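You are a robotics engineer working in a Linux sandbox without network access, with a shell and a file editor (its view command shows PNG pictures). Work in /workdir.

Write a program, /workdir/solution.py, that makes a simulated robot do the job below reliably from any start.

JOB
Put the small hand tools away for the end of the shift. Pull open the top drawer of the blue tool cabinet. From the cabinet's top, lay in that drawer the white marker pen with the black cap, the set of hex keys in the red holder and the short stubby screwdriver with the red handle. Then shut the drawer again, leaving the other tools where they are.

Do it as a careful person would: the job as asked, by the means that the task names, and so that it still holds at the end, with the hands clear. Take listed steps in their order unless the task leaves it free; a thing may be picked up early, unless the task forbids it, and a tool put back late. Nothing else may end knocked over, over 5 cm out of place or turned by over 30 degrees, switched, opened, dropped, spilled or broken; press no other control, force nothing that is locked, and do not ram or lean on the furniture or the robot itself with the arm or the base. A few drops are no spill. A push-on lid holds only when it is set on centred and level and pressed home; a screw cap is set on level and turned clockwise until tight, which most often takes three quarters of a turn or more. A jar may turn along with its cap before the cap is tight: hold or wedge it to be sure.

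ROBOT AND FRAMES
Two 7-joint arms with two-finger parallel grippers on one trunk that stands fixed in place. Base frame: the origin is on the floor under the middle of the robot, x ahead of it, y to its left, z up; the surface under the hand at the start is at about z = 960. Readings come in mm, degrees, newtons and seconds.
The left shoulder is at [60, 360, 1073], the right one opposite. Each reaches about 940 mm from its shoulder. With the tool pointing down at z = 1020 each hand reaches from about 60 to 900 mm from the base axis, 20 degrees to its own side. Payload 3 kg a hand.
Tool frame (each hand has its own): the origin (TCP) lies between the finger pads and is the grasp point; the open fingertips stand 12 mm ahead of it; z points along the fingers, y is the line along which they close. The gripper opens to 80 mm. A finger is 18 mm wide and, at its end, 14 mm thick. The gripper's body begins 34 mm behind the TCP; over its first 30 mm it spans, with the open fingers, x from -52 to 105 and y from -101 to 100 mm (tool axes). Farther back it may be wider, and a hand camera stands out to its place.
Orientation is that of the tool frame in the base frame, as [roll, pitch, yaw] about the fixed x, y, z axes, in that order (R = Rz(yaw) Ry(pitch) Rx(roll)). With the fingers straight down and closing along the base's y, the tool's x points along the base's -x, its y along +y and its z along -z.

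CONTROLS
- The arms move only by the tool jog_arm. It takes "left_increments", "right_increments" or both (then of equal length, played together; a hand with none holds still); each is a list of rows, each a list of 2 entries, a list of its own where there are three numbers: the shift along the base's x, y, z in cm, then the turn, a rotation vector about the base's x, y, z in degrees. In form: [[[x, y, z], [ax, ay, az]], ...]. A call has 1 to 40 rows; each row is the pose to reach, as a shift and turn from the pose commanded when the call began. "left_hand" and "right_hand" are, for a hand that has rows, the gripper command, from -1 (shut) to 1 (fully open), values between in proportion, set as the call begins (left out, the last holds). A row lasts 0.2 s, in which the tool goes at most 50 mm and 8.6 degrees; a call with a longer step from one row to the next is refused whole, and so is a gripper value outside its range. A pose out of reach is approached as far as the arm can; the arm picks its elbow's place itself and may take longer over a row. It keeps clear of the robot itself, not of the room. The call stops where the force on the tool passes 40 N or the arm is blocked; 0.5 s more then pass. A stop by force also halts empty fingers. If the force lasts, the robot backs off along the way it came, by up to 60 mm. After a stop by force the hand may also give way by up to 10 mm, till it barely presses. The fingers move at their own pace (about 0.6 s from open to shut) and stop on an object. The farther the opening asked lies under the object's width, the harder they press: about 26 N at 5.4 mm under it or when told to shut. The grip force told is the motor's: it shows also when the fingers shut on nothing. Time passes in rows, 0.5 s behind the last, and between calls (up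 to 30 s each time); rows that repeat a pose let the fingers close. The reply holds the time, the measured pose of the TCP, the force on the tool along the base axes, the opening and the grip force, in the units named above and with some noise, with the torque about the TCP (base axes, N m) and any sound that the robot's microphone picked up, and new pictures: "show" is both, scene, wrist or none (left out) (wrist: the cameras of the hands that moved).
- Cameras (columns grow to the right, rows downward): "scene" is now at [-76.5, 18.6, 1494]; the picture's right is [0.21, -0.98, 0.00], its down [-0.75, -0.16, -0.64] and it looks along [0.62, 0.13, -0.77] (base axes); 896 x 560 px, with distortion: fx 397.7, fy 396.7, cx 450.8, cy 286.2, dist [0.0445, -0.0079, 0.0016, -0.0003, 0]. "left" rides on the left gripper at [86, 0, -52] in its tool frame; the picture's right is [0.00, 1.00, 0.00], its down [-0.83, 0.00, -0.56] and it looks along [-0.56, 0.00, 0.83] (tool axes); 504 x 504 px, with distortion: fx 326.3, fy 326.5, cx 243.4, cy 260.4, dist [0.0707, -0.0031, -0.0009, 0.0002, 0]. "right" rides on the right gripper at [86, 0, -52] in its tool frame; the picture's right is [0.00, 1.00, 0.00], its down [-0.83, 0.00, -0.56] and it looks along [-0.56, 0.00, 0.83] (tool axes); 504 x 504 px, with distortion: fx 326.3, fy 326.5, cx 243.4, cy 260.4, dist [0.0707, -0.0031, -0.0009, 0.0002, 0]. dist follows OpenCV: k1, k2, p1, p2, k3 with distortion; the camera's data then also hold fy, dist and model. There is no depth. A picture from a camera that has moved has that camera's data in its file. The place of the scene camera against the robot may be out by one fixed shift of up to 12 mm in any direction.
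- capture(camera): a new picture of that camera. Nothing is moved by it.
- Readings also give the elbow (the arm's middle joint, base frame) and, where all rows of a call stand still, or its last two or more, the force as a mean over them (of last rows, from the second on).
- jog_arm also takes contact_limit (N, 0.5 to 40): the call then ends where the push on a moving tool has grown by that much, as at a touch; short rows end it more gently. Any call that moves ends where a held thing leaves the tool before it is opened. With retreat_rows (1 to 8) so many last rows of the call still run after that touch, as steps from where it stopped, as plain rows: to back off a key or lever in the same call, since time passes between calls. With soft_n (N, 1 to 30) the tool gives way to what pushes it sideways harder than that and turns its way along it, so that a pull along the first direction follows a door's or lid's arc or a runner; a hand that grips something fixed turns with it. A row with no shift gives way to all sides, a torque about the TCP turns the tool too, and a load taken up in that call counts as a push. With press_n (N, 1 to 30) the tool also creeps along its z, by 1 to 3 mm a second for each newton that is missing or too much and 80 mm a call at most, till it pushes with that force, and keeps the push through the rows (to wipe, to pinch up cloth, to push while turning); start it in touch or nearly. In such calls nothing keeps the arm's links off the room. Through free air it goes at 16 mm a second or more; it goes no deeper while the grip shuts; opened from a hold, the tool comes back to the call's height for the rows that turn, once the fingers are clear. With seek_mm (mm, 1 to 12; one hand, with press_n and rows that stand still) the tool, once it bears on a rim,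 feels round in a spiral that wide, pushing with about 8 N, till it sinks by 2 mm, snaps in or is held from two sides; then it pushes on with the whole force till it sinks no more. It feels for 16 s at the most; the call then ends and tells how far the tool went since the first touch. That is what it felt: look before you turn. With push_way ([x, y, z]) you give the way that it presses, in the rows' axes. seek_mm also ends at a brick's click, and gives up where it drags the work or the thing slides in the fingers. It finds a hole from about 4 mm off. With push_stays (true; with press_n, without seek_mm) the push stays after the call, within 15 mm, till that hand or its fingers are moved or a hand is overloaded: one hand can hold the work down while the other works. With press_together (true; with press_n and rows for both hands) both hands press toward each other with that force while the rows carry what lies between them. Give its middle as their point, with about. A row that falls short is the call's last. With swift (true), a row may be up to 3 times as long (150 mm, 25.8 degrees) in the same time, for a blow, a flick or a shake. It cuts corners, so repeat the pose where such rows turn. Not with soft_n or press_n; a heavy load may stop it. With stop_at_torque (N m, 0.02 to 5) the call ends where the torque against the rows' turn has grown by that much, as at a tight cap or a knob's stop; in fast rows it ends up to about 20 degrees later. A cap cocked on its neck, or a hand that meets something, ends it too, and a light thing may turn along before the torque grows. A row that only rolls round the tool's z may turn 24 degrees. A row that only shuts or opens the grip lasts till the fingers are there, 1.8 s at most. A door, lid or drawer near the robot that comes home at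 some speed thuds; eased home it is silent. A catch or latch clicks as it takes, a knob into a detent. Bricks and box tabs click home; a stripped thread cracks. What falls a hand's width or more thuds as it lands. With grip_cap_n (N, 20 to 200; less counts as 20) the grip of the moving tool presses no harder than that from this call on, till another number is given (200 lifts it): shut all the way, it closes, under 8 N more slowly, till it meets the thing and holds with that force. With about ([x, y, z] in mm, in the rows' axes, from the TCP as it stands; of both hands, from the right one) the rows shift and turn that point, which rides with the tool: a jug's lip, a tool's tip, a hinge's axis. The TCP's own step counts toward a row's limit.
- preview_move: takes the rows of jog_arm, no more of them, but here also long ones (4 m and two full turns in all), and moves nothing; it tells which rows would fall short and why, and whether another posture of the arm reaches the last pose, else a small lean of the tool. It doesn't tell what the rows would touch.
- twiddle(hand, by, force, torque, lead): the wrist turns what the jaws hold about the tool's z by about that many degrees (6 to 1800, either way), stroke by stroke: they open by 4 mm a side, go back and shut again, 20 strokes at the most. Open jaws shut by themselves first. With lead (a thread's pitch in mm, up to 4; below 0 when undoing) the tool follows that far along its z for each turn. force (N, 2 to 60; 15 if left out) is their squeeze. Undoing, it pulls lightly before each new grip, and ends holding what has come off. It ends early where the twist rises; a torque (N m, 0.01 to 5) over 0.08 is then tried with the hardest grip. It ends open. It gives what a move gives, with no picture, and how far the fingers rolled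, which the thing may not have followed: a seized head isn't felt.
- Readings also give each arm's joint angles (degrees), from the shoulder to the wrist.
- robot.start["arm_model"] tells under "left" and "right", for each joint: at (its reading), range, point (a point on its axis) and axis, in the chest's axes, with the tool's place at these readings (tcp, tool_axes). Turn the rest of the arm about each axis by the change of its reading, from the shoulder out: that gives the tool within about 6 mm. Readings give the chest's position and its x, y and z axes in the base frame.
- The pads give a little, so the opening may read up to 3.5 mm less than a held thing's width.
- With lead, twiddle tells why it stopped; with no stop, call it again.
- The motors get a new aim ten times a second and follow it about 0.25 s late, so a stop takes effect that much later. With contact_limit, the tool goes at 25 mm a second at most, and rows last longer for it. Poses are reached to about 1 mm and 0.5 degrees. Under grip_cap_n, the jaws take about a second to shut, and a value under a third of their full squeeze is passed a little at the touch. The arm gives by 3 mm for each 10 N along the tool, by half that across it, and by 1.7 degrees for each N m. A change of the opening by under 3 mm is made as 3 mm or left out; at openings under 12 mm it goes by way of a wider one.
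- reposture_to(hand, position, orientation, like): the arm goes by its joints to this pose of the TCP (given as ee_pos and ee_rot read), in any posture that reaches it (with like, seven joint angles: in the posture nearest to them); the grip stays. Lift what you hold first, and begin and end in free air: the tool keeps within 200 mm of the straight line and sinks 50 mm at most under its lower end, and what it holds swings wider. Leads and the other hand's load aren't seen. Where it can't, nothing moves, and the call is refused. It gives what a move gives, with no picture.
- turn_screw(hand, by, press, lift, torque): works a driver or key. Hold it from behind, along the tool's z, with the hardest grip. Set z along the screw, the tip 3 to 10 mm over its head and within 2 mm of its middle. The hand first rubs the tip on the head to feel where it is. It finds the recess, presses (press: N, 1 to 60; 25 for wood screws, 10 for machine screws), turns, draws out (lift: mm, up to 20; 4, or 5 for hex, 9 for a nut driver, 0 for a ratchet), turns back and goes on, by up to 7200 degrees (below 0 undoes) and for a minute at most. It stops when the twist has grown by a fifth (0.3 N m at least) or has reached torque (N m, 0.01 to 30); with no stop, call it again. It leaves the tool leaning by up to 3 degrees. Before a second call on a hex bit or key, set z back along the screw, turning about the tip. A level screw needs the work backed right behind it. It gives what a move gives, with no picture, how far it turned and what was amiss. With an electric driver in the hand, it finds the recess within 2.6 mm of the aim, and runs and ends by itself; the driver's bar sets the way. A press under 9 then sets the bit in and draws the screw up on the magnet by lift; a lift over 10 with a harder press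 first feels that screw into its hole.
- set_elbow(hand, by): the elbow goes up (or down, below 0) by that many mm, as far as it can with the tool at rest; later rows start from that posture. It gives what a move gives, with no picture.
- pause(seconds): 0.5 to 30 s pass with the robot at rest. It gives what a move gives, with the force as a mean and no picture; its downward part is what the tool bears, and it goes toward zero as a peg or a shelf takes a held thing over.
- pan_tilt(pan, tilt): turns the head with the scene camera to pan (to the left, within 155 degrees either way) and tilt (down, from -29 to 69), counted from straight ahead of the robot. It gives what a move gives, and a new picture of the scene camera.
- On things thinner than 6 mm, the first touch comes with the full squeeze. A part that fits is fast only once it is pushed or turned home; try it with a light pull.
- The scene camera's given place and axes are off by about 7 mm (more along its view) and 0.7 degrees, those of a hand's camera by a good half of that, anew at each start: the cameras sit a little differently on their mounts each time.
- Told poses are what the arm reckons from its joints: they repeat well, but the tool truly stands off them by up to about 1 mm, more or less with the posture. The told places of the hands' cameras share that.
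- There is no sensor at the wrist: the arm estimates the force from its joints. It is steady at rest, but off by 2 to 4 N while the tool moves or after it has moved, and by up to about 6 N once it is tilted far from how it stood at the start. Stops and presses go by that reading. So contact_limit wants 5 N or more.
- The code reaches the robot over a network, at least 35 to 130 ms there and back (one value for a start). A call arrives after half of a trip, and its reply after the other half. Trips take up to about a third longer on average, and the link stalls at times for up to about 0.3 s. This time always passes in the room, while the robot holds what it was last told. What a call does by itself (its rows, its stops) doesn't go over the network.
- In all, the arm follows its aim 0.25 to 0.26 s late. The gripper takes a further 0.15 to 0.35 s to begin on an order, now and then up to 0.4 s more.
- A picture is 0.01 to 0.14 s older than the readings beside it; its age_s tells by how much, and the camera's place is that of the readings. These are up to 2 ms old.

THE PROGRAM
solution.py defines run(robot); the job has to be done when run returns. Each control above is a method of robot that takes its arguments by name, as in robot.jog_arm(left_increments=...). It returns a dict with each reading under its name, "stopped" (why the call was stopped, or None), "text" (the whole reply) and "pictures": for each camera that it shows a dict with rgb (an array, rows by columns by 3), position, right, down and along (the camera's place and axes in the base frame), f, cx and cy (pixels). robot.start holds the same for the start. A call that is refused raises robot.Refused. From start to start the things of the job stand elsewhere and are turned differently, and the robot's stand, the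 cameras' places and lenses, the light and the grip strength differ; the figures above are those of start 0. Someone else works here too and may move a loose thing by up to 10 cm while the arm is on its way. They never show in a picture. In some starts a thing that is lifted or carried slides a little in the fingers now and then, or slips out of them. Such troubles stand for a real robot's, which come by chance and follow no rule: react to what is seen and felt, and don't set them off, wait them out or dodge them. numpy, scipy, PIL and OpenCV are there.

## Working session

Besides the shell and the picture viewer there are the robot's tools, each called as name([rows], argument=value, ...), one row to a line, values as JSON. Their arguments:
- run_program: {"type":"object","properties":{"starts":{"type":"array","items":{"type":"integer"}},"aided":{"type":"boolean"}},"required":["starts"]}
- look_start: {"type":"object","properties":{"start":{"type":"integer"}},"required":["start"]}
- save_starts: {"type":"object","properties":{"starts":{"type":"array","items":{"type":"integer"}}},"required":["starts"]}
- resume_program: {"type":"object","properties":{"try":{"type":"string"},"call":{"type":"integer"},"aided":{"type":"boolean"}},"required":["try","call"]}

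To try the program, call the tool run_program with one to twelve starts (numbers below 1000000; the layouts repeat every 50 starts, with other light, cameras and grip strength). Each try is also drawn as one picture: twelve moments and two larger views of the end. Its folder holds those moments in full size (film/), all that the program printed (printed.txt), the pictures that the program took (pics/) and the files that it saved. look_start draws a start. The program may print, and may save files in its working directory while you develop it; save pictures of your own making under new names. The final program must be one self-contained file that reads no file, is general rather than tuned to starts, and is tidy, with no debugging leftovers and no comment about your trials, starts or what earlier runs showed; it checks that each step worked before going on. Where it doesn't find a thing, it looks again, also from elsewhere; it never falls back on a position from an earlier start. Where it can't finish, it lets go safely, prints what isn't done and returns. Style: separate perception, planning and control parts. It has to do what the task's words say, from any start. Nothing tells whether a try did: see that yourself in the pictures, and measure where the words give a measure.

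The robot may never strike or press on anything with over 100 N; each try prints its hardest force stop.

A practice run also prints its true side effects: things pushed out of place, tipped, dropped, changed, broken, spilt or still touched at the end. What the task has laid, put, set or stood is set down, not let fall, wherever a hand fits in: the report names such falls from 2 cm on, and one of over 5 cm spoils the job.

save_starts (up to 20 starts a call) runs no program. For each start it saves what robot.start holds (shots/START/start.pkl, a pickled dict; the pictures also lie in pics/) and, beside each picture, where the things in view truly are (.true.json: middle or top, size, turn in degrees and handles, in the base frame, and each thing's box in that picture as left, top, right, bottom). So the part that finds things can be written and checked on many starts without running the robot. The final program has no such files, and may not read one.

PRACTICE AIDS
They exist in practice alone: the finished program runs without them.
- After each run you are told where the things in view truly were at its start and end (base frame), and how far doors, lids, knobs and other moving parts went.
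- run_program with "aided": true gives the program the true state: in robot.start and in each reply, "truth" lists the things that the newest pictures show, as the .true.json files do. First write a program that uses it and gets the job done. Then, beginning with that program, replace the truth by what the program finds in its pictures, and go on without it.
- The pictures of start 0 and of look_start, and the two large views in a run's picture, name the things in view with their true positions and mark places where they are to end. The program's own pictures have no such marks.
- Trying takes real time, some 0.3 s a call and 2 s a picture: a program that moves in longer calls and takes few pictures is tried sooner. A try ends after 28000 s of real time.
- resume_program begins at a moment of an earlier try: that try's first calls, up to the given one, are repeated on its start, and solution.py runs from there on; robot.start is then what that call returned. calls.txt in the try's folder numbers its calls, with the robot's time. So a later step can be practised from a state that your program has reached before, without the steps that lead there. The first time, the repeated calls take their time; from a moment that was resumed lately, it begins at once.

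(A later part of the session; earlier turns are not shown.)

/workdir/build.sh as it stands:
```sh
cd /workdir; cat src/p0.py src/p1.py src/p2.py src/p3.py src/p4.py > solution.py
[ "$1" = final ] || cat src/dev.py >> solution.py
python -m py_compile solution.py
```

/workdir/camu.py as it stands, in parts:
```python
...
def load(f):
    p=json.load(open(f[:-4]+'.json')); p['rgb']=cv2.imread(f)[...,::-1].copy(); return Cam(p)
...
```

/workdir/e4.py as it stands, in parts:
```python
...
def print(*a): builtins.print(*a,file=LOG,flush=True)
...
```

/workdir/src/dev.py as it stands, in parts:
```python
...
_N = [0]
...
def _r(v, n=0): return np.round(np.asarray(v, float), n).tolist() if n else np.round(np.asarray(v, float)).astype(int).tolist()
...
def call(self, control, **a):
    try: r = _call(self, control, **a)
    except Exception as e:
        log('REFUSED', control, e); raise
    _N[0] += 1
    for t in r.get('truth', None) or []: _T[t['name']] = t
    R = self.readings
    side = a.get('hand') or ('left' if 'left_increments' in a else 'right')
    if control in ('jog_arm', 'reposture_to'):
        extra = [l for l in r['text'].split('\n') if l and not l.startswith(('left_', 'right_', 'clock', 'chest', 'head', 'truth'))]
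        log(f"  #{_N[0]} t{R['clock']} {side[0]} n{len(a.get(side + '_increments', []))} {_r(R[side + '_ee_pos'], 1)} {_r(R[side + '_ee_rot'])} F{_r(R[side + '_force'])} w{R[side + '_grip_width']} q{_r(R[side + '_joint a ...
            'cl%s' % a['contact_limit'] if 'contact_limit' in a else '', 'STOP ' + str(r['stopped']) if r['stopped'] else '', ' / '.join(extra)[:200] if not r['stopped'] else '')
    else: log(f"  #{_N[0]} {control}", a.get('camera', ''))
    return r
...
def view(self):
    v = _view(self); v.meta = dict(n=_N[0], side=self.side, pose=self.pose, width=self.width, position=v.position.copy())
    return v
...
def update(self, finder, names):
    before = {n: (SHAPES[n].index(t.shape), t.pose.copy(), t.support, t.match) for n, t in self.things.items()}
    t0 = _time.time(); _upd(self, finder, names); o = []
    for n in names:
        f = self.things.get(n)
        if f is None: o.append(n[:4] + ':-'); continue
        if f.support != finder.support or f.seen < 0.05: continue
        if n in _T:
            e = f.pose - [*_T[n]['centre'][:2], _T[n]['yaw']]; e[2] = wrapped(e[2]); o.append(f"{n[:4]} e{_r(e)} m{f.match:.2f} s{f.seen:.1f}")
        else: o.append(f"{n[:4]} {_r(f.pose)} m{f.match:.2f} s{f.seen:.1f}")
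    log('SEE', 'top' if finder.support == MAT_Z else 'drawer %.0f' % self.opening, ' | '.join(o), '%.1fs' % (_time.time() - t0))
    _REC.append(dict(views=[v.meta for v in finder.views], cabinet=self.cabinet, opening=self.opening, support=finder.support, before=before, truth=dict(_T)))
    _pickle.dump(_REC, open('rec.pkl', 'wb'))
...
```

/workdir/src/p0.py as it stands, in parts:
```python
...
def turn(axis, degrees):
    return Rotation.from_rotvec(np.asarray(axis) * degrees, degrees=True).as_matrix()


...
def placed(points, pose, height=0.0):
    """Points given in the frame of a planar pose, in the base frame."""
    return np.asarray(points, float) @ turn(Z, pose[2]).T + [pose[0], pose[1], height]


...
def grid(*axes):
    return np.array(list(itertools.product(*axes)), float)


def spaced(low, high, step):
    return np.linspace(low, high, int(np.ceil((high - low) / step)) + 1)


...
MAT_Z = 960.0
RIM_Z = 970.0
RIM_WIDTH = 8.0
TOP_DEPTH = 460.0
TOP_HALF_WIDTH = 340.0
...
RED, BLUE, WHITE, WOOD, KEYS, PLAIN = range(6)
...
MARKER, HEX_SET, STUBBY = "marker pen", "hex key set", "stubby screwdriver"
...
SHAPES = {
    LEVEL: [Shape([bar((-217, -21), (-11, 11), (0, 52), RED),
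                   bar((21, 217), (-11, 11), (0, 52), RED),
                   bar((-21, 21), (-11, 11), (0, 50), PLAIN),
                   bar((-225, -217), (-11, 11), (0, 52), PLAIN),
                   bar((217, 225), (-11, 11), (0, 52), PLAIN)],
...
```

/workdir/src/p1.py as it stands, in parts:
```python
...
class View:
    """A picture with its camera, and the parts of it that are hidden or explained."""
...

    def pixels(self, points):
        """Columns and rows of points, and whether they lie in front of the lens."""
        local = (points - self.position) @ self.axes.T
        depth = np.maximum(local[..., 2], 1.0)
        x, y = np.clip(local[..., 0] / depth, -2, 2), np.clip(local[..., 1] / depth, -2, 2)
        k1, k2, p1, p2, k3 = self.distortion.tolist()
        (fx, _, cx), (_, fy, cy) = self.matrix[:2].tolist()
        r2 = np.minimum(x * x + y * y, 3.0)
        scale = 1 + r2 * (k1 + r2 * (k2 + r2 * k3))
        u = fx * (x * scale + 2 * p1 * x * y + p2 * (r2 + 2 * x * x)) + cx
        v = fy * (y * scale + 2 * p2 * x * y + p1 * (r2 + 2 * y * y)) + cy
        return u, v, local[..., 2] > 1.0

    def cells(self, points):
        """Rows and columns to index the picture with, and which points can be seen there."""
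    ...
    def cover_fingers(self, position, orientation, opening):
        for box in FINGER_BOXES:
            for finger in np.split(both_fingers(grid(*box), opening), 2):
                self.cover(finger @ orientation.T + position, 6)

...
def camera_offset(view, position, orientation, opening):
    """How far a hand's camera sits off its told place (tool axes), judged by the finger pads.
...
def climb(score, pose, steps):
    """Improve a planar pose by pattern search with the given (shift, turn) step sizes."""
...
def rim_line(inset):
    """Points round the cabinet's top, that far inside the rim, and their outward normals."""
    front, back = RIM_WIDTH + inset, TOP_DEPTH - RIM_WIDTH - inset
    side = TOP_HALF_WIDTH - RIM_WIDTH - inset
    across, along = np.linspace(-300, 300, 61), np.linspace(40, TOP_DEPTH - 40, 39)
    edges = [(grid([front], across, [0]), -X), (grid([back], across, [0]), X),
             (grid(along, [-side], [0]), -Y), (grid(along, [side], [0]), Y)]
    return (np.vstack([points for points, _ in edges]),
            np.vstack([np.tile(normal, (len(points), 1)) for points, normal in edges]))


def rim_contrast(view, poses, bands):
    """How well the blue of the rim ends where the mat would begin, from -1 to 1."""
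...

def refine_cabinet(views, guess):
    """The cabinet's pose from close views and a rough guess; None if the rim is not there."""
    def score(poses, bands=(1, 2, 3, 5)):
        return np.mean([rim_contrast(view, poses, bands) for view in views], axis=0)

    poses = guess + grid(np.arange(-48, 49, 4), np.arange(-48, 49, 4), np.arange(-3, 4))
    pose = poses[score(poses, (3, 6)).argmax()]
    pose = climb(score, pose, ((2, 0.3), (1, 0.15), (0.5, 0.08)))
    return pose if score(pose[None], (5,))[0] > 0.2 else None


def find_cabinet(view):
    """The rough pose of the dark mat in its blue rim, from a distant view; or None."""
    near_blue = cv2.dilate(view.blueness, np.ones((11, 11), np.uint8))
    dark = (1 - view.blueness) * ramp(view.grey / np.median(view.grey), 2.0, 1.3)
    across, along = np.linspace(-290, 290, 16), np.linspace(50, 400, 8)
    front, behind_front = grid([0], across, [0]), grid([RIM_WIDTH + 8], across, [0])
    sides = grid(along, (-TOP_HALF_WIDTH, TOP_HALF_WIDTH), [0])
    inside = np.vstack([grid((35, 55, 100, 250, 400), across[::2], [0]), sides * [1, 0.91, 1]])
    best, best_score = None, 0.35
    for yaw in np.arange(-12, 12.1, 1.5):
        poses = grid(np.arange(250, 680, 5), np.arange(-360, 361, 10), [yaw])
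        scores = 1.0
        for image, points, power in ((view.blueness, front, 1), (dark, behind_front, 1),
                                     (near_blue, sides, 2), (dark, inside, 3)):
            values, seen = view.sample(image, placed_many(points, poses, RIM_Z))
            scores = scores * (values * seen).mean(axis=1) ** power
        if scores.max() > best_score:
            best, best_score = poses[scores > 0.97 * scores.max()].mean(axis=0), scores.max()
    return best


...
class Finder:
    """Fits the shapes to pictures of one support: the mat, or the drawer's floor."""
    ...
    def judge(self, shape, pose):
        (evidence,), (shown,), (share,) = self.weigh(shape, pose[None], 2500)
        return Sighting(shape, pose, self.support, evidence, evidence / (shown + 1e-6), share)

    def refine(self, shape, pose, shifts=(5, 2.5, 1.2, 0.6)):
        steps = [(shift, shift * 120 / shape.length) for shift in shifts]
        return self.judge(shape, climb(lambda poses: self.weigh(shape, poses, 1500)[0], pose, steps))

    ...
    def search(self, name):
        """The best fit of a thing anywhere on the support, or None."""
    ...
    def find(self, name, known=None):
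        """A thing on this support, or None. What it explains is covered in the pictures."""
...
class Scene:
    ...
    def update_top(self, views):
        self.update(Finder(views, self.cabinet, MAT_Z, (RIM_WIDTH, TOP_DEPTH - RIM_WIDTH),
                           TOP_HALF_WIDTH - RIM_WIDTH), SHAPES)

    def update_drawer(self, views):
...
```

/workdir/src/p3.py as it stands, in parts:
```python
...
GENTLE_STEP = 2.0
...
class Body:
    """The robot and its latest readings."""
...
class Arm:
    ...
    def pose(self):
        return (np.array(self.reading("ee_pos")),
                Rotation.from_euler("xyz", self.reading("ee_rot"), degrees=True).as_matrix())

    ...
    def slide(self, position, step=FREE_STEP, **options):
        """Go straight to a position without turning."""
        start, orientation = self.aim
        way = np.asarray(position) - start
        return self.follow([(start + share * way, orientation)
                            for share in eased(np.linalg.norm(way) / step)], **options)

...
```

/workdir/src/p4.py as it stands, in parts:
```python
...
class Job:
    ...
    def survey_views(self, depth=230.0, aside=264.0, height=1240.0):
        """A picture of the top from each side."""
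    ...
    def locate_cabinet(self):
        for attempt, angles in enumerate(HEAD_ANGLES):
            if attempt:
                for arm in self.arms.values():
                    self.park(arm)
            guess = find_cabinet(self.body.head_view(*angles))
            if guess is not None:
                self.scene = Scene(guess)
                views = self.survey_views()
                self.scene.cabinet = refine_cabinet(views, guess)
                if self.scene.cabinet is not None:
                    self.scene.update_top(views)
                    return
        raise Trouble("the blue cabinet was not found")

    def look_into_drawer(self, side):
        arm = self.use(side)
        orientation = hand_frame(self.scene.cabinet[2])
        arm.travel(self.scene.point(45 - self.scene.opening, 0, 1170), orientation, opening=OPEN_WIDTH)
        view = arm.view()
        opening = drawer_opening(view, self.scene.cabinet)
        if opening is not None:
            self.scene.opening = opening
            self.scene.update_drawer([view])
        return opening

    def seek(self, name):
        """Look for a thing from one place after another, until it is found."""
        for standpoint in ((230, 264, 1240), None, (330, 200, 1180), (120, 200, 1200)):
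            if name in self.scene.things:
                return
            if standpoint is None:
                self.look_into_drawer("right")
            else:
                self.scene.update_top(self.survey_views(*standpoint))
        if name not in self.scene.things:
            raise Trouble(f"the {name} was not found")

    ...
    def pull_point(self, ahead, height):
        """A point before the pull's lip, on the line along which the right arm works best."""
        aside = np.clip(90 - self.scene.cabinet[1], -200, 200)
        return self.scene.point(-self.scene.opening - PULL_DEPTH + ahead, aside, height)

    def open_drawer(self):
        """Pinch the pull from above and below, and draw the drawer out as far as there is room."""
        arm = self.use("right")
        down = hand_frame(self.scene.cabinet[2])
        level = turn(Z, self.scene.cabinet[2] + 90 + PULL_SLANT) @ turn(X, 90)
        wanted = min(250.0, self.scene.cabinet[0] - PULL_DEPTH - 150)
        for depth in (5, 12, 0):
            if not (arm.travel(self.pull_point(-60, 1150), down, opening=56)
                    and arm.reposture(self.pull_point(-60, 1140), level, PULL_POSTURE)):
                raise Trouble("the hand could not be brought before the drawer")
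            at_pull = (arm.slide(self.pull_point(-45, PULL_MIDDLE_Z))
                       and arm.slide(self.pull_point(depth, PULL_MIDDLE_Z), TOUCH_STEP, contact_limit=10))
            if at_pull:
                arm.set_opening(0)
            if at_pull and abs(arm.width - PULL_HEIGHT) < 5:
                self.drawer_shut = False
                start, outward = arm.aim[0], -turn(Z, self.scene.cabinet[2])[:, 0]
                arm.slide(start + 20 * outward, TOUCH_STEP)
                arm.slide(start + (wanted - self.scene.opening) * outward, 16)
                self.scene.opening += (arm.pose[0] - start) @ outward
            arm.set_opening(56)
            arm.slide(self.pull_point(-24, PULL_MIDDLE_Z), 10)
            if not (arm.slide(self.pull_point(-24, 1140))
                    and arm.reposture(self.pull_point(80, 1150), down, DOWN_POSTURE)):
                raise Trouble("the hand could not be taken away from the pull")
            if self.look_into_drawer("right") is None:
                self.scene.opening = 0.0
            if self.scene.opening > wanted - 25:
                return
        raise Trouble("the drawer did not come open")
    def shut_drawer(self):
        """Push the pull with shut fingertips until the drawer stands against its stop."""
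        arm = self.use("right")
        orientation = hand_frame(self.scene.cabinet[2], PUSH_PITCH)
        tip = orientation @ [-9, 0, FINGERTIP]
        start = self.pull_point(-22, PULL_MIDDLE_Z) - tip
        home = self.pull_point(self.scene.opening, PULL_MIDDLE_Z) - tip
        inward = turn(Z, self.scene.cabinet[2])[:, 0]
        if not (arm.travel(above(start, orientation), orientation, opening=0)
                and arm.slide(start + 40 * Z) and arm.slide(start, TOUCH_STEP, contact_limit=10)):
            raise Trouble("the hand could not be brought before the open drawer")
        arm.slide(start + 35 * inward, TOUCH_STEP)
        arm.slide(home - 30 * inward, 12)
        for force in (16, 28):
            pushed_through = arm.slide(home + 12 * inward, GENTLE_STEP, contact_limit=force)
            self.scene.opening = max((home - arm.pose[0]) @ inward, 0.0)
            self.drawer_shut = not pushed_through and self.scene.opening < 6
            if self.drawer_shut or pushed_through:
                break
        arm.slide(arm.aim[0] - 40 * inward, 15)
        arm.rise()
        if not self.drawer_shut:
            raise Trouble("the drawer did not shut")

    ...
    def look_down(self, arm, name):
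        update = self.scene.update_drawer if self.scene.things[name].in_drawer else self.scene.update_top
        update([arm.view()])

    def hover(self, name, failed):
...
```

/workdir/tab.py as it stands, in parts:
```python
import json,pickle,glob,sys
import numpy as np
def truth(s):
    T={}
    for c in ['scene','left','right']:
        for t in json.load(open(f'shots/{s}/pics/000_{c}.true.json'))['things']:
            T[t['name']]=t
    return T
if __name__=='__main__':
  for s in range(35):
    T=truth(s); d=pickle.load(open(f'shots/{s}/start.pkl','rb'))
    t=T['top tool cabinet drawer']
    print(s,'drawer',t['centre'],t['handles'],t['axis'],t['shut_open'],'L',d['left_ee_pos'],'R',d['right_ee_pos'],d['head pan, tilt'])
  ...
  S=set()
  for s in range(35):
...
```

```bash
cd /workdir; cut -c1-330 runs/010_start0/log.txt; ls runs/010_start0/pics
```

```text
  #1 pan_tilt 
  #2 t5.2 l n15 [669.7, 264.3, 1240.4] [-180, 0, 90] F[-1, -2, -1] w79.9 q[12, 12, -3, 78, 1, 90, -82]   left joints allow a turn about the tool's z of: [130.0, -200.0]
  #3 capture left
  #4 t8.9 r n15 [670.1, -264.1, 1240.2] [180, 0, -90] F[-1, -1, 0] w79.9 q[6, 12, 3, 78, 0, 90, -81]   right joints allow a turn about the tool's z of: [200.0, -130.0]
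  #5 capture right
SEE top spir e[-3, 2, 180] m0.90 s1.0 | wire e[-1, 3, -178] m0.41 s0.8 | hex  e[0, -6, 1] m0.48 s1.0 | stub e[2, -5, 6] m0.49 s1.0 | flat e[-3, 2, -1] m0.54 s1.0 | mark:- 7.8s
LOCATE_CABINET [434.0, -1.1, -0.1] true [441.0, 0.0] cams [[[5.1, -3.4, -1.4]], [[-4.9, 1.9, 4.5]]]
OPEN_DRAWER
  #6 t21.0 l n15 [419.4, 560.2, 1243.0] [180, 0, 180] F[0, -1, 0] w79.9 q[-9, -27, -15, 120, -7, 86, -23]   left joints allow a turn about the tool's z of: [250.0, -150.0]
  #7 t24.7 r n16 [338.6, 90.2, 1150.1] [180, 0, 180] F[-1, 0, 0] w56.0 q[25, -7, 32, 114, 4, 72, 56]   right joints allow a turn about the tool's z of: [60.0, -260.0]
  #8 t29.9 r n0 [338.7, 90.4, 1140.4] [90, 0, 106] F[-1, -1, -4] w56.0 q[46, -15, 27, 145, -110, 61, -131]   
  #9 t32.2 r n9 [354.2, 90.0, 916.5] [90, 0, 106] F[-2, -2, -3] w56.0 q[49, 22, 25, 142, -125, 88, -109]   right joints allow a turn about the tool's z of: [260.0, -100.0]
  #10 t35.4 r n13 [404.0, 90.3, 916.0] [90, 0, 106] F[-2, -2, -3] w56.0 q[46, 23, 21, 139, -130, 84, -110] cl10  right joints allow a turn about the tool's z of: [260.0, -100.0]
  #11 t37.1 r n4 [403.9, 90.3, 916.1] [90, 0, 106] F[-1, -2, -2] w23.9 q[46, 23, 21, 139, -131, 84, -110]   right joints allow a turn about the tool's z of: [260.0, -100.0]
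  #12 t38.5 r n4 [403.9, 90.3, 916.1] [90, 0, 106] F[-1, -1, -3] w23.9 q[46, 23, 21, 139, -131, 84, -110]   right joints allow a turn about the tool's z of: [260.0, -100.0]
  #13 t40.4 r n7 [385.6, 90.2, 916.3] [90, 0, 106] F[2, 1, -4] w23.9 q[48, 23, 22, 141, -128, 86, -109]   right joints allow a turn about the tool's z of: [260.0, -100.0]
  #14 t44.6 r n18 [156.5, 90.2, 916.2] [90, 0, 106] F[1, 0, -3] w23.9 q[66, 26, 38, 142, -99, 104, -109]   right joints allow a turn about the tool's z of: [230.0, -100.0]
  #15 t46.5 r n4 [155.3, 90.2, 916.2] [90, 0, 106] F[-2, -1, -2] w55.9 q[66, 25, 38, 143, -99, 104, -108]   right joints allow a turn about the tool's z of: [230.0, -100.0]
  #16 t47.7 r n6 [142.1, 90.2, 916.4] [90, 0, 106] F[-2, -1, -3] w55.9 q[67, 26, 39, 142, -98, 105, -108]   right hand out of reach, approached as far as the arm can: row 3 (row 3: the arm would meet the robot's body; short by 6.0 mm and 0.0 degrees) / right joints allow a turn about the tool's z of: [230.0
  #17 t50.1 r n9 [140.4, 90.4, 945.3] [90, 0, 106] F[-1, -2, -3] w55.9 q[26, 71, 77, 148, -139, 148, -134]   right hand out of reach, approached as far as the arm can: row 2 (row 2: the arm would meet the robot's body; short by 9.0 mm and 0.0 degrees) / right joints allow a turn about the tool's z of: [270.0
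000_left.json
000_left.png
000_right.json
000_right.png
000_scene.json
000_scene.png
001_scene.json
001_scene.png
003_left.json
003_left.png
006_right.json
006_right.png
```

```bash
cd /workdir; python -c "
import cv2,numpy as np
cv2.imwrite('v/b.png',np.hstack([cv2.imread('runs/010_start0/pics/'+f) for f in('003_left.png','006_right.png')]))"; cat runs/010_start0/calls.txt | head -8; cat runs/010_start0/pics/003_left.json | head -40 | tr -d ' \n'
```

```text
1 1.1 s pan_tilt
2 5.2 s jog_arm
3 5.2 s capture
4 8.9 s jog_arm
5 9.0 s capture
6 21.0 s jog_arm
7 24.7 s jog_arm
8 29.9 s reposture_to
{"position":[670.8,351.0,1292.2],"right":[1.0,-0.0011,-0.0005],"down":[-0.0006,-0.8274,0.5615],"along":[-0.0011,-0.5615,-0.8274],"f":326.3,"cx":243.4,"cy":260.4,"fy":326.5,"dist":[0.0707,-0.0031,-0.0009,0.0002,0],"model":"radial","age_s":0.025}
```

View /workdir/v/b.png

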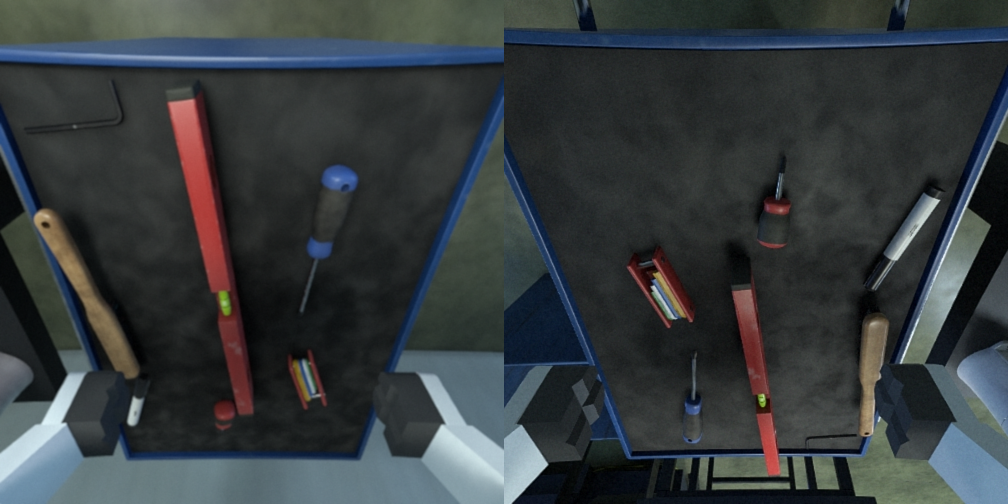

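```bash
cd /workdir; python - <<'E'
s=open('src/dev.py').read()
s=s.replace("v.meta = dict(n=_N[0],","v.meta = dict(picture=self.body.readings['pictures'][self.side], n=_N[0],")
open('src/dev.py','w').write(s)
import pickle,json,cv2,numpy as np
R=pickle.load(open('runs/010_start0/rec.pkl','rb'))
for m,f in zip(R[0]['views'],('003_left','006_right')):
    p=json.load(open(f'runs/010_start0/pics/{f}.json'));p['rgb']=cv2.imread(f'runs/010_start0/pics/{f}.png')[...,::-1].copy();m['picture']=p
pickle.dump(R,open('runs/010_start0/rec.pkl','wb'))
E
cat > rp.py <<'E'
import sys,pickle,time,glob
exec(open('/workdir/src/p0.py').read()+open('/workdir/src/p1.py').read())
np.set_printoptions(suppress=True,precision=1,linewidth=200)
def recs(run): return pickle.load(open(glob.glob(f'/workdir/runs/{int(run):03d}_*/rec.pkl')[0],'rb'))
def views_of(r,cal=True):
    vs=[]
    for m in r['views']:
        v=View(m['picture'],(m['position']-m['picture']['position'])*cal);v.cover_fingers(*m['pose'],m['width']);vs.append(v)
    return vs
def tpose(r,n): t=r['truth'][n];return np.array([*t['centre'][:2],t['yaw']],float)
def tcab(r): t=r['truth']['top tool cabinet drawer'];return np.array([t['centre'][0]-130+t.get('now',0),t['centre'][1],0.])
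COL={RED:(0,0,255),BLUE:(255,0,0),WHITE:(255,255,255),WOOD:(0,160,255),KEYS:(0,255,255),PLAIN:(0,200,0)}
def overlay(v,things,k=1,box=None,gain=1.4):
    im=(255*(v.rgb[...,::-1]/255)**(1/gain)).astype(np.uint8);x0,y0,x1,y1=box or (0,0,*im.shape[1::-1])
    im=cv2.resize(im[y0:y1,x0:x1],None,fx=k,fy=k,interpolation=cv2.INTER_CUBIC)
    for t in things:
        sight=turn(Z,-t.pose[2])@(v.position-placed([t.shape.anchor],t.pose,t.support)[0]);S=t.shape.samples
        for look in set(S[:,6]):
            q=S[(S[:,6]==look)&(S[:,3:6]@sight>0)]
            if not len(q):continue
            u,w,a=v.pixels(placed(q[:,:3],t.pose,t.support));m=np.zeros(im.shape[:2],np.uint8)
            rad=max(1,int(k*1.1*326/np.linalg.norm(sight)))
            for x,y in zip((u[a]-x0+.5)*k,(w[a]-y0+.5)*k):cv2.circle(m,(int(x),int(y)),rad,1,-1)
            m=cv2.erode(m,cv2.getStructuringElement(cv2.MORPH_ELLIPSE,(2*rad+1,2*rad+1)))
            cv2.drawContours(im,cv2.findContours(m,cv2.RETR_EXTERNAL,cv2.CHAIN_APPROX_NONE)[0],-1,COL[int(look)],1)
    return im
def top_finder(vs,cab): return Finder(vs,cab,MAT_Z,(RIM_WIDTH,TOP_DEPTH-RIM_WIDTH),TOP_HALF_WIDTH-RIM_WIDTH)
E
cat > t9.py <<'E'
exec(open('rp.py').read())
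r=recs(10)[0];vs=views_of(r);cab=r['cabinet']
F=top_finder(vs,cab)
T=[F.judge(SHAPES[n][0],tpose(r,n)) for n in SHAPES]
for n,t in zip(SHAPES,T):print(n,round(t.match,2),round(t.seen,2),int(t.evidence))
print(F.search(MARKER))
def lk(L): return (255*np.dstack([np.maximum(L[BLUE],L[WHITE]),np.maximum(L[WOOD],L[WHITE]),np.maximum(L[RED],L[WHITE])])).astype(np.uint8)
cv2.imwrite('v/b.png',np.vstack([np.hstack([overlay(v,T) for v in vs]),np.hstack([lk(L) for L in F.looks])]))
for v in vs:print(refine_cabinet([v],cab))
for v in views_of(r,0):print(refine_cabinet([v],cab))
E
python t9.py | cut -c1-300
```

```text
spirit level 0.78 1.0 6785
wire brush 0.5 0.69 1363
hex key set 0.33 1.0 896
stubby screwdriver -0.02 1.0 -17
flat screwdriver 0.47 1.0 471
marker pen 0.05 1.0 53
None
[433.   -0.1  -0.3]
[445.   -1.1  -0.1]
[435.4  -4.6  -0.3]
[442.5  -7.6   0.2]
```

View /workdir/v/b.png

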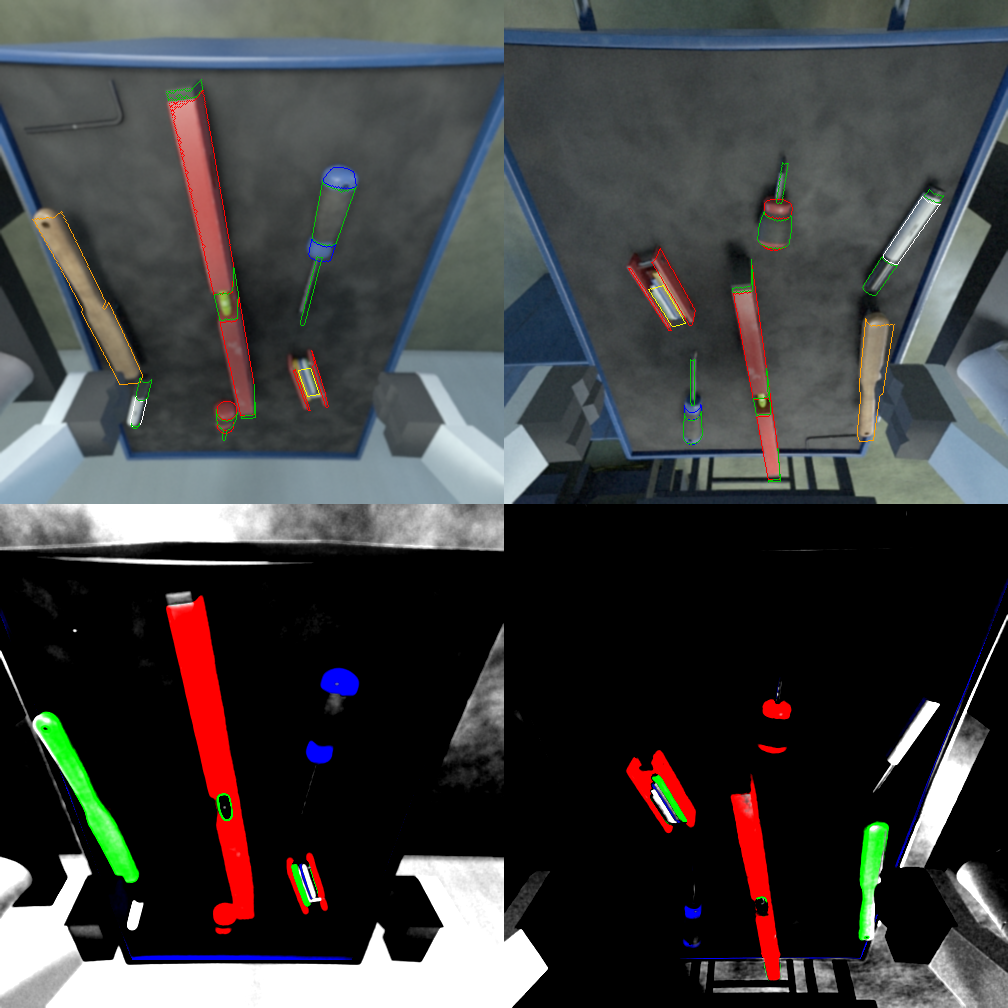

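```bash
cd /workdir; cat src/p0.py src/p1.py src/p2.py src/p3.py > solution.py; cat >> solution.py <<'E'
def run(robot):
    f=open('log.txt','w')
    b=Body(robot);R=robot.start
    p0=np.array(R['right_ee_pos']);R0=Rotation.from_euler('xyz',R['right_ee_rot'],degrees=True).as_matrix()
    for y in (-60,-20,20,60,100,140,180):
      o=[]
      for psi in (8,16,24):
        w=[0,0,psi-16]
        xs=[380,300,240]+list(range(200,40,-8))
        rows=[[[(x-p0[0])/10,(y-p0[1])/10,0],w] for x in xs]
        r=robot.preview_move(right_increments=rows)
        t=str(r.get('right hand would fall short',''))
        import re
        m=re.search(r'row (\d+)',t)
        o.append((psi,xs[int(m.group(1))-1] if m else None,t[t.find('(')+8:][:40]))
      print(y,o,file=f,flush=True)
    print(r['text'],list(R.keys()),file=f,flush=True)
E
```

```text
(no output)
```

resume_program(try="runs/010_start0", call=10)

```text
start 0: the program ran to its end; ended at 36 s after 21 calls; force stops 0; side effects: none; picture: runs/011_start0/film.png
truly, at the start (base frame, mm): top tool cabinet drawer middle [571.0, 0.0, 872.0], slid to 0.0 (shut 0.0, open 375.0); marker pen middle [495.0, -148.0, 969.0], turned 73.0 degrees; hex key set middle [769.0, -87.0, 974.0], turned -72.0 degrees; stubby screwdriver middle [635.0, -200.0, 976.0], turned -95.0 degrees; wire brush middle [488.0, 76.0, 980.0], turned -83.0 degrees; spirit level middle [646.0, 99.0, 986.0], turned -83.0 degrees; hex key middle [509.0, 298.0, 962.0], turned 7.0 degrees; flat screwdriver middle [755.0, 143.0, 975.0], turned -95.0 degrees; second tool cabinet drawer middle [571.0, 0.0, 779.0], slid to 0.0 (shut 0.0, open 375.0)
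truly, at the end (base frame, mm): top tool cabinet drawer middle [571.0, 0.0, 872.0], slid to 0.0 (shut 0.0, open 375.0); marker pen middle [495.0, -148.0, 969.0], turned 73.0 degrees; hex key set middle [769.0, -87.0, 974.0], turned -72.0 degrees; wire brush middle [488.0, 76.0, 980.0], turned -83.0 degrees; hex key middle [509.0, 298.0, 962.0], turned 7.0 degrees; second tool cabinet drawer middle [571.0, 0.0, 779.0], slid to 0.0 (shut 0.0, open 375.0); spirit level middle [646.0, 99.0, 986.0], turned -83.0 degrees; third tool cabinet drawer middle [571.0, 0.0, 685.0], slid to 0.0 (shut 0.0, open 375.0); flat screwdriver middle [755.0, 143.0, 975.0], turned -95.0 degrees; fourth tool cabinet drawer middle [571.0, 0.0, 592.0], slid to 0.0 (shut 0.0, open 375.0)
truly, parts that move: top tool cabinet drawer slides from 0 (shut) to 375 (open) mm: 0 at the start, 0 to 0 on the way, 0 at the end; second tool cabinet drawer slides from 0 (shut) to 375 (open) mm: 0 at the start, 0 to 0 on the way, 0 at the end; third tool cabinet drawer slides from 0 (shut) to 375 (open) mm: 0 at the start, 0 to 0 on the way, 0 at the end; fourth tool cabinet drawer slides from 0 (shut) to 375 (open) mm: 0 at the start, 0 to 0 on the way, 0 at the end
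```

```bash
cd /workdir; cat $(ls -d runs/* | tail -1)/log.txt | cut -c1-700
```

```text
-60 [(8, None, ''), (16, None, ''), (24, None, '')]
-20 [(8, 128, " the arm would meet the robot's body; sh"), (16, None, ''), (24, None, '')]
20 [(8, 144, " the arm would meet the robot's body; sh"), (16, 128, " the arm would meet the robot's body; sh"), (24, 56, " the arm would meet the robot's body; sh")]
60 [(8, 144, " the arm would meet the robot's body; sh"), (16, 136, " the arm would meet the robot's body; sh"), (24, 120, " the arm would meet the robot's body; sh")]
100 [(8, 120, " the arm would meet the robot's body; sh"), (16, 128, " the arm would meet the robot's body; sh"), (24, 128, " the arm would meet the robot's body; sh")]
140 [(8, 96, " the arm would meet the robot's body; sh"), (16, 104, " the arm would meet the robot's body; sh"), (24, 112, " the arm would meet the robot's body; sh")]
180 [(8, 96, " the arm would meet the robot's body; sh"), (16, 80, " the arm would meet the robot's body; sh"), (24, 64, " the arm would meet the robot's body; sh")]
right hand would fall short: row 21, 22, 23 (row 21: the arm would meet the robot's body; short by 6.0 mm and 0.0 degrees; no clear posture reaches the last pose from here; it does with the tool turned by [-6.0, 14.0, 0.0] degrees about the base axes) ['stopped', 'text', 'clock', 'left_ee_pos', 'left_ee_rot', 'left_force', 'left_wrist_torque', 'left_grip_width', 'left_finger_force', 'left_joint angles', 'left_elbow', 'right_ee_pos', 'right_ee_rot', 'right_force', 'right_wrist_torque', 'right_grip_width', 'right_finger_force', 'right_joint angles', 'right_elbow', "right joints allow a turn about the tool's z of", 'chest position', 'chest axes', 'head pan, tilt', 'pictures', 'arm_model']
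```

```bash
cd /workdir; python - <<'E'
s=open('src/p1.py').read()
s=s.replace('''    def pixels(self, points):''','''    def move(self, old, new):
        """Move the camera along with a planar frame that goes from one pose to another."""
        rotation = turn(Z, new[2] - old[2])
        self.position = (rotation @ (self.position - [*old[:2], 0]) + [*new[:2], 0]).astype(np.float32)
        self.axes = (self.axes @ rotation.T).astype(np.float32)

    def pixels(self, points):''')
s=s.replace("np.linspace(-300, 300, 61), np.linspace(40, TOP_DEPTH - 40, 39)","np.linspace(-320, 320, 101), np.linspace(20, TOP_DEPTH - 20, 67)")
a=s.index('def refine_cabinet');b=s.index('def find_cabinet')
s=s[:a]+'''def refine_cabinet(view, guess):
    """The cabinet's pose from a view of its whole top and a rough guess; or None."""
    poses = guess + grid(np.arange(-48, 49, 4), np.arange(-48, 49, 4), np.arange(-3, 4))
    pose = poses[rim_contrast(view, poses, (3, 6)).argmax()]
    pose = climb(lambda poses: rim_contrast(view, poses, (1, 2, 3, 5)), pose,
                 ((2, 0.3), (1, 0.15), (0.5, 0.08)))
    return pose if rim_contrast(view, pose[None], (5,))[0] > 0.2 else None


def agree_on_cabinet(views, guess):
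    """The mean of the views' cabinet poses, or None. The views are moved to agree with it."""
    fits = [(view, refine_cabinet(view, guess)) for view in views]
    fits = [(view, pose) for view, pose in fits if pose is not None]
    if not fits:
        return None
    mean = np.mean([pose for _, pose in fits], axis=0)
    for view, pose in fits:
        view.move(pose, mean)
    return mean


def nudge_cabinet(view, cabinet):
    """The cabinet's pose, shifted a little to suit whatever part of the rim a close view shows."""
    shifts = grid(spaced(-7, 7, 0.5), spaced(-7, 7, 0.5), [0])
    scores = rim_contrast(view, cabinet + shifts, (0.7, 1.5, 3)) - 2e-4 * (shifts ** 2).sum(axis=1)
    return cabinet + shifts[scores.argmax()]


'''+s[b:]
open('src/p1.py','w').write(s)
s=open('src/p4.py').read()
s=s.replace("self.scene.cabinet = refine_cabinet(views, guess)","self.scene.cabinet = agree_on_cabinet(views, guess)")
s=s.replace('''                self.scene.update_top(self.survey_views(*standpoint))
''','''                views = self.survey_views(*standpoint)
                agree_on_cabinet(views, self.scene.cabinet)
                self.scene.update_top(views)
''')
s=s.replace("np.clip(90 - self.scene.cabinet[1], -200, 200)","np.clip(150 - self.scene.cabinet[1], -200, 200)")
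s=s.replace('''        update = self.scene.update_drawer if self.scene.things[name].in_drawer else self.scene.update_top
        update([arm.view()])
''','''        view = arm.view()
        if self.scene.things[name].in_drawer:
            self.scene.update_drawer([view])
        else:
            self.scene.cabinet = nudge_cabinet(view, self.scene.cabinet)
            self.scene.update_top([view])
''')
s=s.replace('''        for force in (16, 28):
            pushed_through = arm.slide(home + 12 * inward, GENTLE_STEP, contact_limit=force)
            self.scene.opening = max((home - arm.pose[0]) @ inward, 0.0)
            self.drawer_shut = not pushed_through and self.scene.opening < 6
            if self.drawer_shut or pushed_through:
                break
''','''        for force in (12, 22):
            at_stop = not arm.slide(home + 20 * inward, GENTLE_STEP, contact_limit=force)
        self.scene.opening = max((home - arm.pose[0]) @ inward, 0.0)
        self.drawer_shut = at_stop and self.scene.opening < 10
''')
open('src/p4.py','w').write(s)
s=open('src/dev.py').read()
s=s.replace("if l and not l.startswith(","if l and 'joints allow' not in l and not l.startswith(")
s=s.replace("'%.1fs' % (_time.time() - t0))","'%.1fs' % (_time.time() - t0), 'cab', _r(self.cabinet, 1))")
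open('src/dev.py','w').write(s)
E
sh build.sh
```

```text
(no output)
```

run_program(starts=[0], aided=true)

```text
start 0: the program ran to its end; ended at 51 s after 17 calls; force stops 0; side effects: none; picture: runs/012_start0/film.png
truly, at the start (base frame, mm): top tool cabinet drawer middle [571.0, 0.0, 872.0], slid to 0.0 (shut 0.0, open 375.0); marker pen middle [495.0, -148.0, 969.0], turned 73.0 degrees; hex key set middle [769.0, -87.0, 974.0], turned -72.0 degrees; stubby screwdriver middle [635.0, -200.0, 976.0], turned -95.0 degrees; wire brush middle [488.0, 76.0, 980.0], turned -83.0 degrees; spirit level middle [646.0, 99.0, 986.0], turned -83.0 degrees; hex key middle [509.0, 298.0, 962.0], turned 7.0 degrees; flat screwdriver middle [755.0, 143.0, 975.0], turned -95.0 degrees; second tool cabinet drawer middle [571.0, 0.0, 779.0], slid to 0.0 (shut 0.0, open 375.0)
truly, at the end (base frame, mm): top tool cabinet drawer middle [322.0, 0.0, 872.0], slid to 249.1 (shut 0.0, open 375.0); marker pen middle [495.0, -148.0, 969.0], turned 73.0 degrees; top tool cabinet drawer inside top [412.0, 0.0, 852.0], turned -90.0 degrees; hex key set middle [769.0, -87.0, 974.0], turned -72.0 degrees; stubby screwdriver middle [635.0, -200.0, 976.0], turned -95.0 degrees; wire brush middle [488.0, 76.0, 980.0], turned -83.0 degrees; hex key middle [509.0, 298.0, 962.0], turned 7.0 degrees
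truly, parts that move: top tool cabinet drawer slides from 0 (shut) to 375 (open) mm: 0 at the start, 0 to 249.1 on the way, 249.1 at the end; second tool cabinet drawer slides from 0 (shut) to 375 (open) mm: 0 at the start, 0 to 0 on the way, 0 at the end; third tool cabinet drawer slides from 0 (shut) to 375 (open) mm: 0 at the start, 0 to 0 on the way, 0 at the end; fourth tool cabinet drawer slides from 0 (shut) to 375 (open) mm: 0 at the start, 0 to 0 on the way, 0 at the end
Not done: the hand could not be taken away from the pull.
```

```bash
cd /workdir; cut -c1-260 $(ls -d runs/* | tail -1)/log.txt
```

```text
  #1 pan_tilt 
  #2 t5.2 l n15 [670.1, 264.5, 1239.7] [180, 0, 90] F[0, -1, -1] w79.9 q[12, 12, -4, 78, 1, 90, -82]   
  #3 capture left
  #4 t9.0 r n15 [670.3, -264.4, 1240.1] [180, 0, -90] F[-1, -1, 0] w79.9 q[6, 12, 3, 78, 0, 90, -81]   
  #5 capture right
SEE top spir e[2, 2, 180] m0.83 s1.0 | wire e[2, -9, -1] m0.37 s0.6 | hex :- | stub e[2, 38, 176] m0.49 s1.0 | flat e[4, 2, 0] m0.53 s1.0 | mark:- 8.5s cab [438.7, -0.5, -0.2]
LOCATE_CABINET [438.7, -0.5, -0.2] true [441.0, 0.0] cams [[[4.8, -3.4, -1.6]], [[-5.3, 1.6, 4.5]]]
OPEN_DRAWER
  #6 t21.8 l n15 [420.2, 560.5, 1242.9] [-180, 0, -180] F[0, 1, -1] w79.9 q[-9, -27, -15, 120, -7, 86, -23]   
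  #7 t25.7 r n17 [344.2, 150.3, 1150.0] [180, 0, 180] F[-1, -2, 0] w56.0 q[32, 4, 30, 102, -2, 74, 63]   
  #8 t31.1 r n0 [344.4, 150.7, 1139.8] [90, 0, 106] F[-1, -1, -3] w56.0 q[37, -4, 38, 134, -110, 66, -134]   
  #9 t33.6 r n9 [359.7, 150.5, 916.4] [90, 0, 106] F[-2, -1, -4] w56.0 q[44, 30, 32, 132, -126, 91, -116]   
  #10 t36.9 r n14 [409.2, 150.4, 916.4] [90, 0, 106] F[-2, -2, -3] w56.0 q[41, 31, 29, 129, -131, 86, -116] cl10  
  #11 t38.7 r n4 [409.2, 150.4, 916.2] [90, 0, 106] F[-2, -2, -3] w23.9 q[41, 31, 29, 129, -131, 86, -116]   
  #12 t40.0 r n4 [409.2, 150.4, 916.2] [90, 0, 106] F[-2, -2, -3] w23.9 q[41, 31, 29, 129, -131, 86, -117]   
  #13 t42.2 r n8 [391.8, 150.3, 916.2] [90, 0, 106] F[3, 1, -3] w23.9 q[41, 31, 31, 130, -130, 88, -117]   
  #14 t46.3 r n18 [160.0, 150.7, 916.1] [90, 0, 105] F[2, 0, -3] w23.9 q[59, 35, 45, 133, -107, 109, -115]   
  #15 t48.1 r n4 [158.7, 151.2, 916.1] [90, 0, 106] F[-1, 0, -2] w55.9 q[59, 35, 45, 133, -107, 109, -115]   
  #16 t49.9 r n6 [131.0, 151.4, 916.0] [90, 0, 106] F[-1, -1, -4] w55.9 q[62, 36, 46, 132, -104, 111, -115]   
  #17 t51.2 r n9 [130.9, 151.1, 1023.9] [90, 0, 106] F[-1, -1, -3] w55.9 q[53, 18, 55, 136, -98, 102, -125]   right hand out of reach, approached as far as the arm can: row 4 (row 4: the arm would meet the other arm; short by 5.0 mm and 0.0 degrees)
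```

```bash
cd /workdir; sed -i 's/np.clip(150 - self.scene.cabinet\[1\]/np.clip(125 - self.scene.cabinet[1]/; s/PULL_DEPTH - 150)/PULL_DEPTH - 155)/; s/pull_point(-24,/pull_point(-22,/g' src/p4.py; cat > t9.py <<'E'
exec(open('rp.py').read())
r=recs(12)[0];vs=views_of(r)
for v in vs:print(refine_cabinet(v,r['cabinet']))
cab=agree_on_cabinet(vs,r['cabinet']);print(cab)
for name,views in(('both',vs),('l',vs[:1]),('r',vs[1:])):
    F=top_finder(views,cab)
    T=[F.refine(SHAPES[n][0],tpose(r,n)) for n in SHAPES]
    print(name,[(n[:4],round(t.match,2),int(t.evidence),(t.pose-tpose(r,n)).round(1).tolist()) for n,t in zip(SHAPES,T)])
    if name=='both':T0=T
cv2.imwrite('v/b.png',np.hstack([overlay(vs[0],T0,3,(110,330,350,450)),overlay(vs[1],T0,2,(110,150,450,330))]))
E
python t9.py | cut -c1-500
```

```text
[432.7   0.   -0.4]
[445.2  -0.5  -0.1]
[439.   -0.2  -0.3]
both [('spir', np.float64(0.67), 5845, [-0.8, 0.5, -1.0]), ('wire', np.float64(0.36), 1008, [2.7, -12.4, -0.3]), ('hex ', np.float64(0.18), 508, [-5.6, -5.1, 0.0]), ('stub', np.float64(0.43), 360, [-5.4, -4.5, -2.4]), ('flat', np.float64(0.53), 538, [3.3, 2.2, -0.7]), ('mark', np.float64(0.19), 184, [-12.0, -1.0, -0.1])]
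l [('spir', np.float64(0.92), 4246, [2.9, 1.7, -0.2]), ('wire', np.float64(0.58), 1144, [3.8, -5.2, 0.3]), ('hex ', np.float64(0.62), 472, [1.2, 4.4, 1.4]), ('stub', np.float64(0.4), 108, [4.1, 4.3, 4.7]), ('flat', np.float64(0.72), 645, [3.3, 2.2, -0.7]), ('mark', np.float64(0.0), 0, [0.0, 0.0, 0.0])]
r [('spir', np.float64(0.84), 3580, [-3.5, -12.4, 0.0]), ('wire', np.float64(0.58), 346, [-4.9, -10.0, 0.9]), ('hex ', np.float64(0.5), 1028, [-5.6, -5.1, 0.0]), ('stub', np.float64(0.61), 350, [-5.5, -5.1, -0.9]), ('flat', np.float64(0.5), 65, [-9.1, -16.2, -6.4]), ('mark', np.float64(0.19), 184, [-12.0, -1.0, -0.1])]
```

View /workdir/v/b.png

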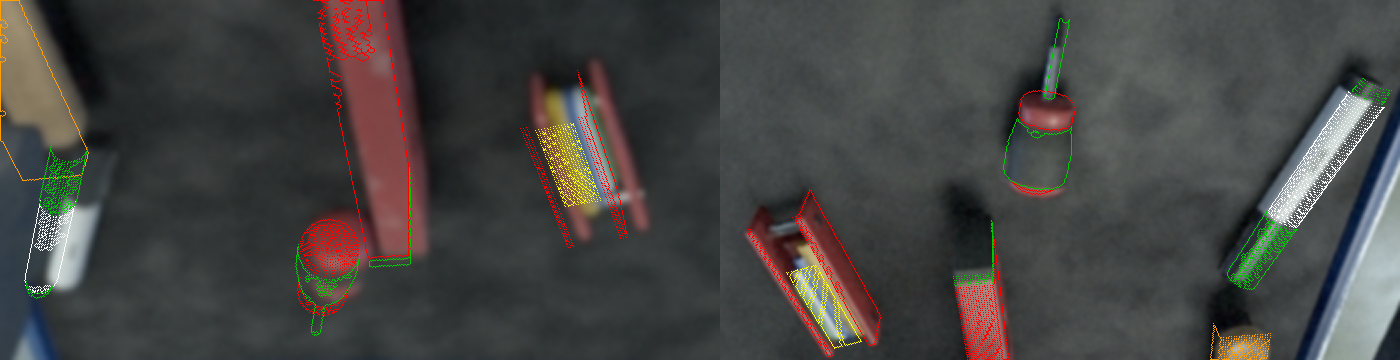

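```bash
cd /workdir; cat > t10.py <<'E'
exec(open('rp.py').read())
from tab import truth
from scipy.optimize import least_squares
def rim_points(view,cab,span=9):
    edge,out=rim_line(0)
    camera=turn(Z,-cab[2])@(view.position-[*cab[:2],0])
    edge[:,2]=np.where(((camera-edge)*out).sum(1)>0,RIM_Z,MAT_Z)
    offs=np.arange(-span-3,span+3.1,.5)
    P=placed(edge[:,None]+offs[:,None]*out[:,None],cab)
    u,v,_=view.pixels(P);seen=view.cells(P)[2].all(1)
    r,_,b=view.rgb.transpose(2,0,1);sig=(b-r)/(b+10)
    pr=cv2.remap(sig,u.astype(np.float32),v.astype(np.float32),cv2.INTER_LINEAR)
    k=np.r_[-np.ones(6),0,np.ones(6)]/6
    g=np.array([np.correlate(p,k,'valid') for p in pr]);i=g.argmax(1);ok=seen&(g.max(1)>.12)&(i>0)&(i<g.shape[1]-1)
    return edge,out,offs[6:-6][i],ok,g.max(1)
if __name__=='__main__':
  A={}
  for s in range(35):
    d=pickle.load(open(f'shots/{s}/start.pkl','rb'));c=truth(s)['top tool cabinet drawer']['centre'];cab=np.array([c[0]-130,c[1],0.])
    for side in('right','left'):
        v=View(d['pictures'][side]);R=Rotation.from_euler('xyz',d[side+'_ee_rot'],degrees=True).as_matrix();P=np.array(d[side+'_ee_pos'])
        b=camera_offset(v,P,R,80);v=View(d['pictures'][side],R@b);v.cover_fingers(P,R,80)
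        e,o,m,ok,g=rim_points(v,cab,12)
        for n,key in(('front',-X),('back',X),('right',-Y),('left',Y)):
            for z in(MAT_Z,RIM_Z):
                q=ok&(o@key>.5)&(e[:,2]==z)
                if q.sum()>12:A.setdefault((n,z),[]).append(np.median(m[q]))
  for k,a in A.items():print(k,len(a),np.mean(a).round(2),np.median(a),np.std(a).round(2))
  r=recs(12)[0]
  for cal in(0,1):
   for v in views_of(r,cal):
    e,o,m,ok,g=rim_points(v,tcab(r),12)
    for n,key in(('front',-X),('back',X),('right',-Y),('left',Y)):
        q=(o@key>.5);print(cal,n,e[q][0,2],[float(np.median(x[k])) if k.sum()>2 else None for x,k in zip(np.array_split(m[q],6),np.array_split(ok[q],6))],np.median(g[q&ok]).round(2))
E
python t10.py
```

```text
('front', 970.0) 30 -0.14 -0.25 1.24
('back', 960.0) 67 -4.82 -5.0 3.24
('right', 960.0) 26 -1.73 -1.5 0.82
('left', 960.0) 35 -1.75 -1.5 1.3
('right', 970.0) 9 -1.75 -1.5 1.18
('front', 960.0) 1 -1.0 -1.0 0.0
0 front 960.0 [-3.0, None, -8.0, -4.0, 4.5, -3.0] 0.57
0 back 960.0 [None, None, -5.0, -4.5, -4.0, -3.0] 0.36
0 right 960.0 [-8.5, -9.5, -9.5, -8.5, -8.5, -8.0] 0.14
0 left 970.0 [-5.5, -6.0, -6.0, -6.0, -6.5, -6.5] 0.48
0 front 960.0 [-1.5, -1.5, -2.0, None, None, None] 0.43
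0 back 960.0 [3.0, 2.5, 1.5, None, None, -2.0] 0.37
0 right 970.0 [7.0, 6.5, 6.0, 6.0, 6.0, 6.0] 0.38
0 left 960.0 [-11.0, -10.5, -9.25, -9.5, -10.0, -8.0] 0.21
1 front 960.0 [None, None, -4.0, 0.0, 8.0, 1.0] 0.6
1 back 960.0 [-9.0, None, -7.75, -7.0, -6.5, -5.5] 0.34
1 right 960.0 [-9.5, -11.0, -10.5, -10.0, -10.0, -10.0] 0.14
1 left 970.0 [-1.0, -1.0, -1.5, -1.5, -2.0, -2.0] 0.48
1 front 960.0 [-3.0, -3.0, -3.0, None, None, -4.5] 0.45
1 back 960.0 [None, -2.5, -3.5, None, None, -6.5] 0.36
1 right 970.0 [1.5, 1.5, 1.0, 1.0, 1.0, 0.5] 0.38
1 left 960.0 [None, None, -2.0, None, None, -11.5] 0.22
```

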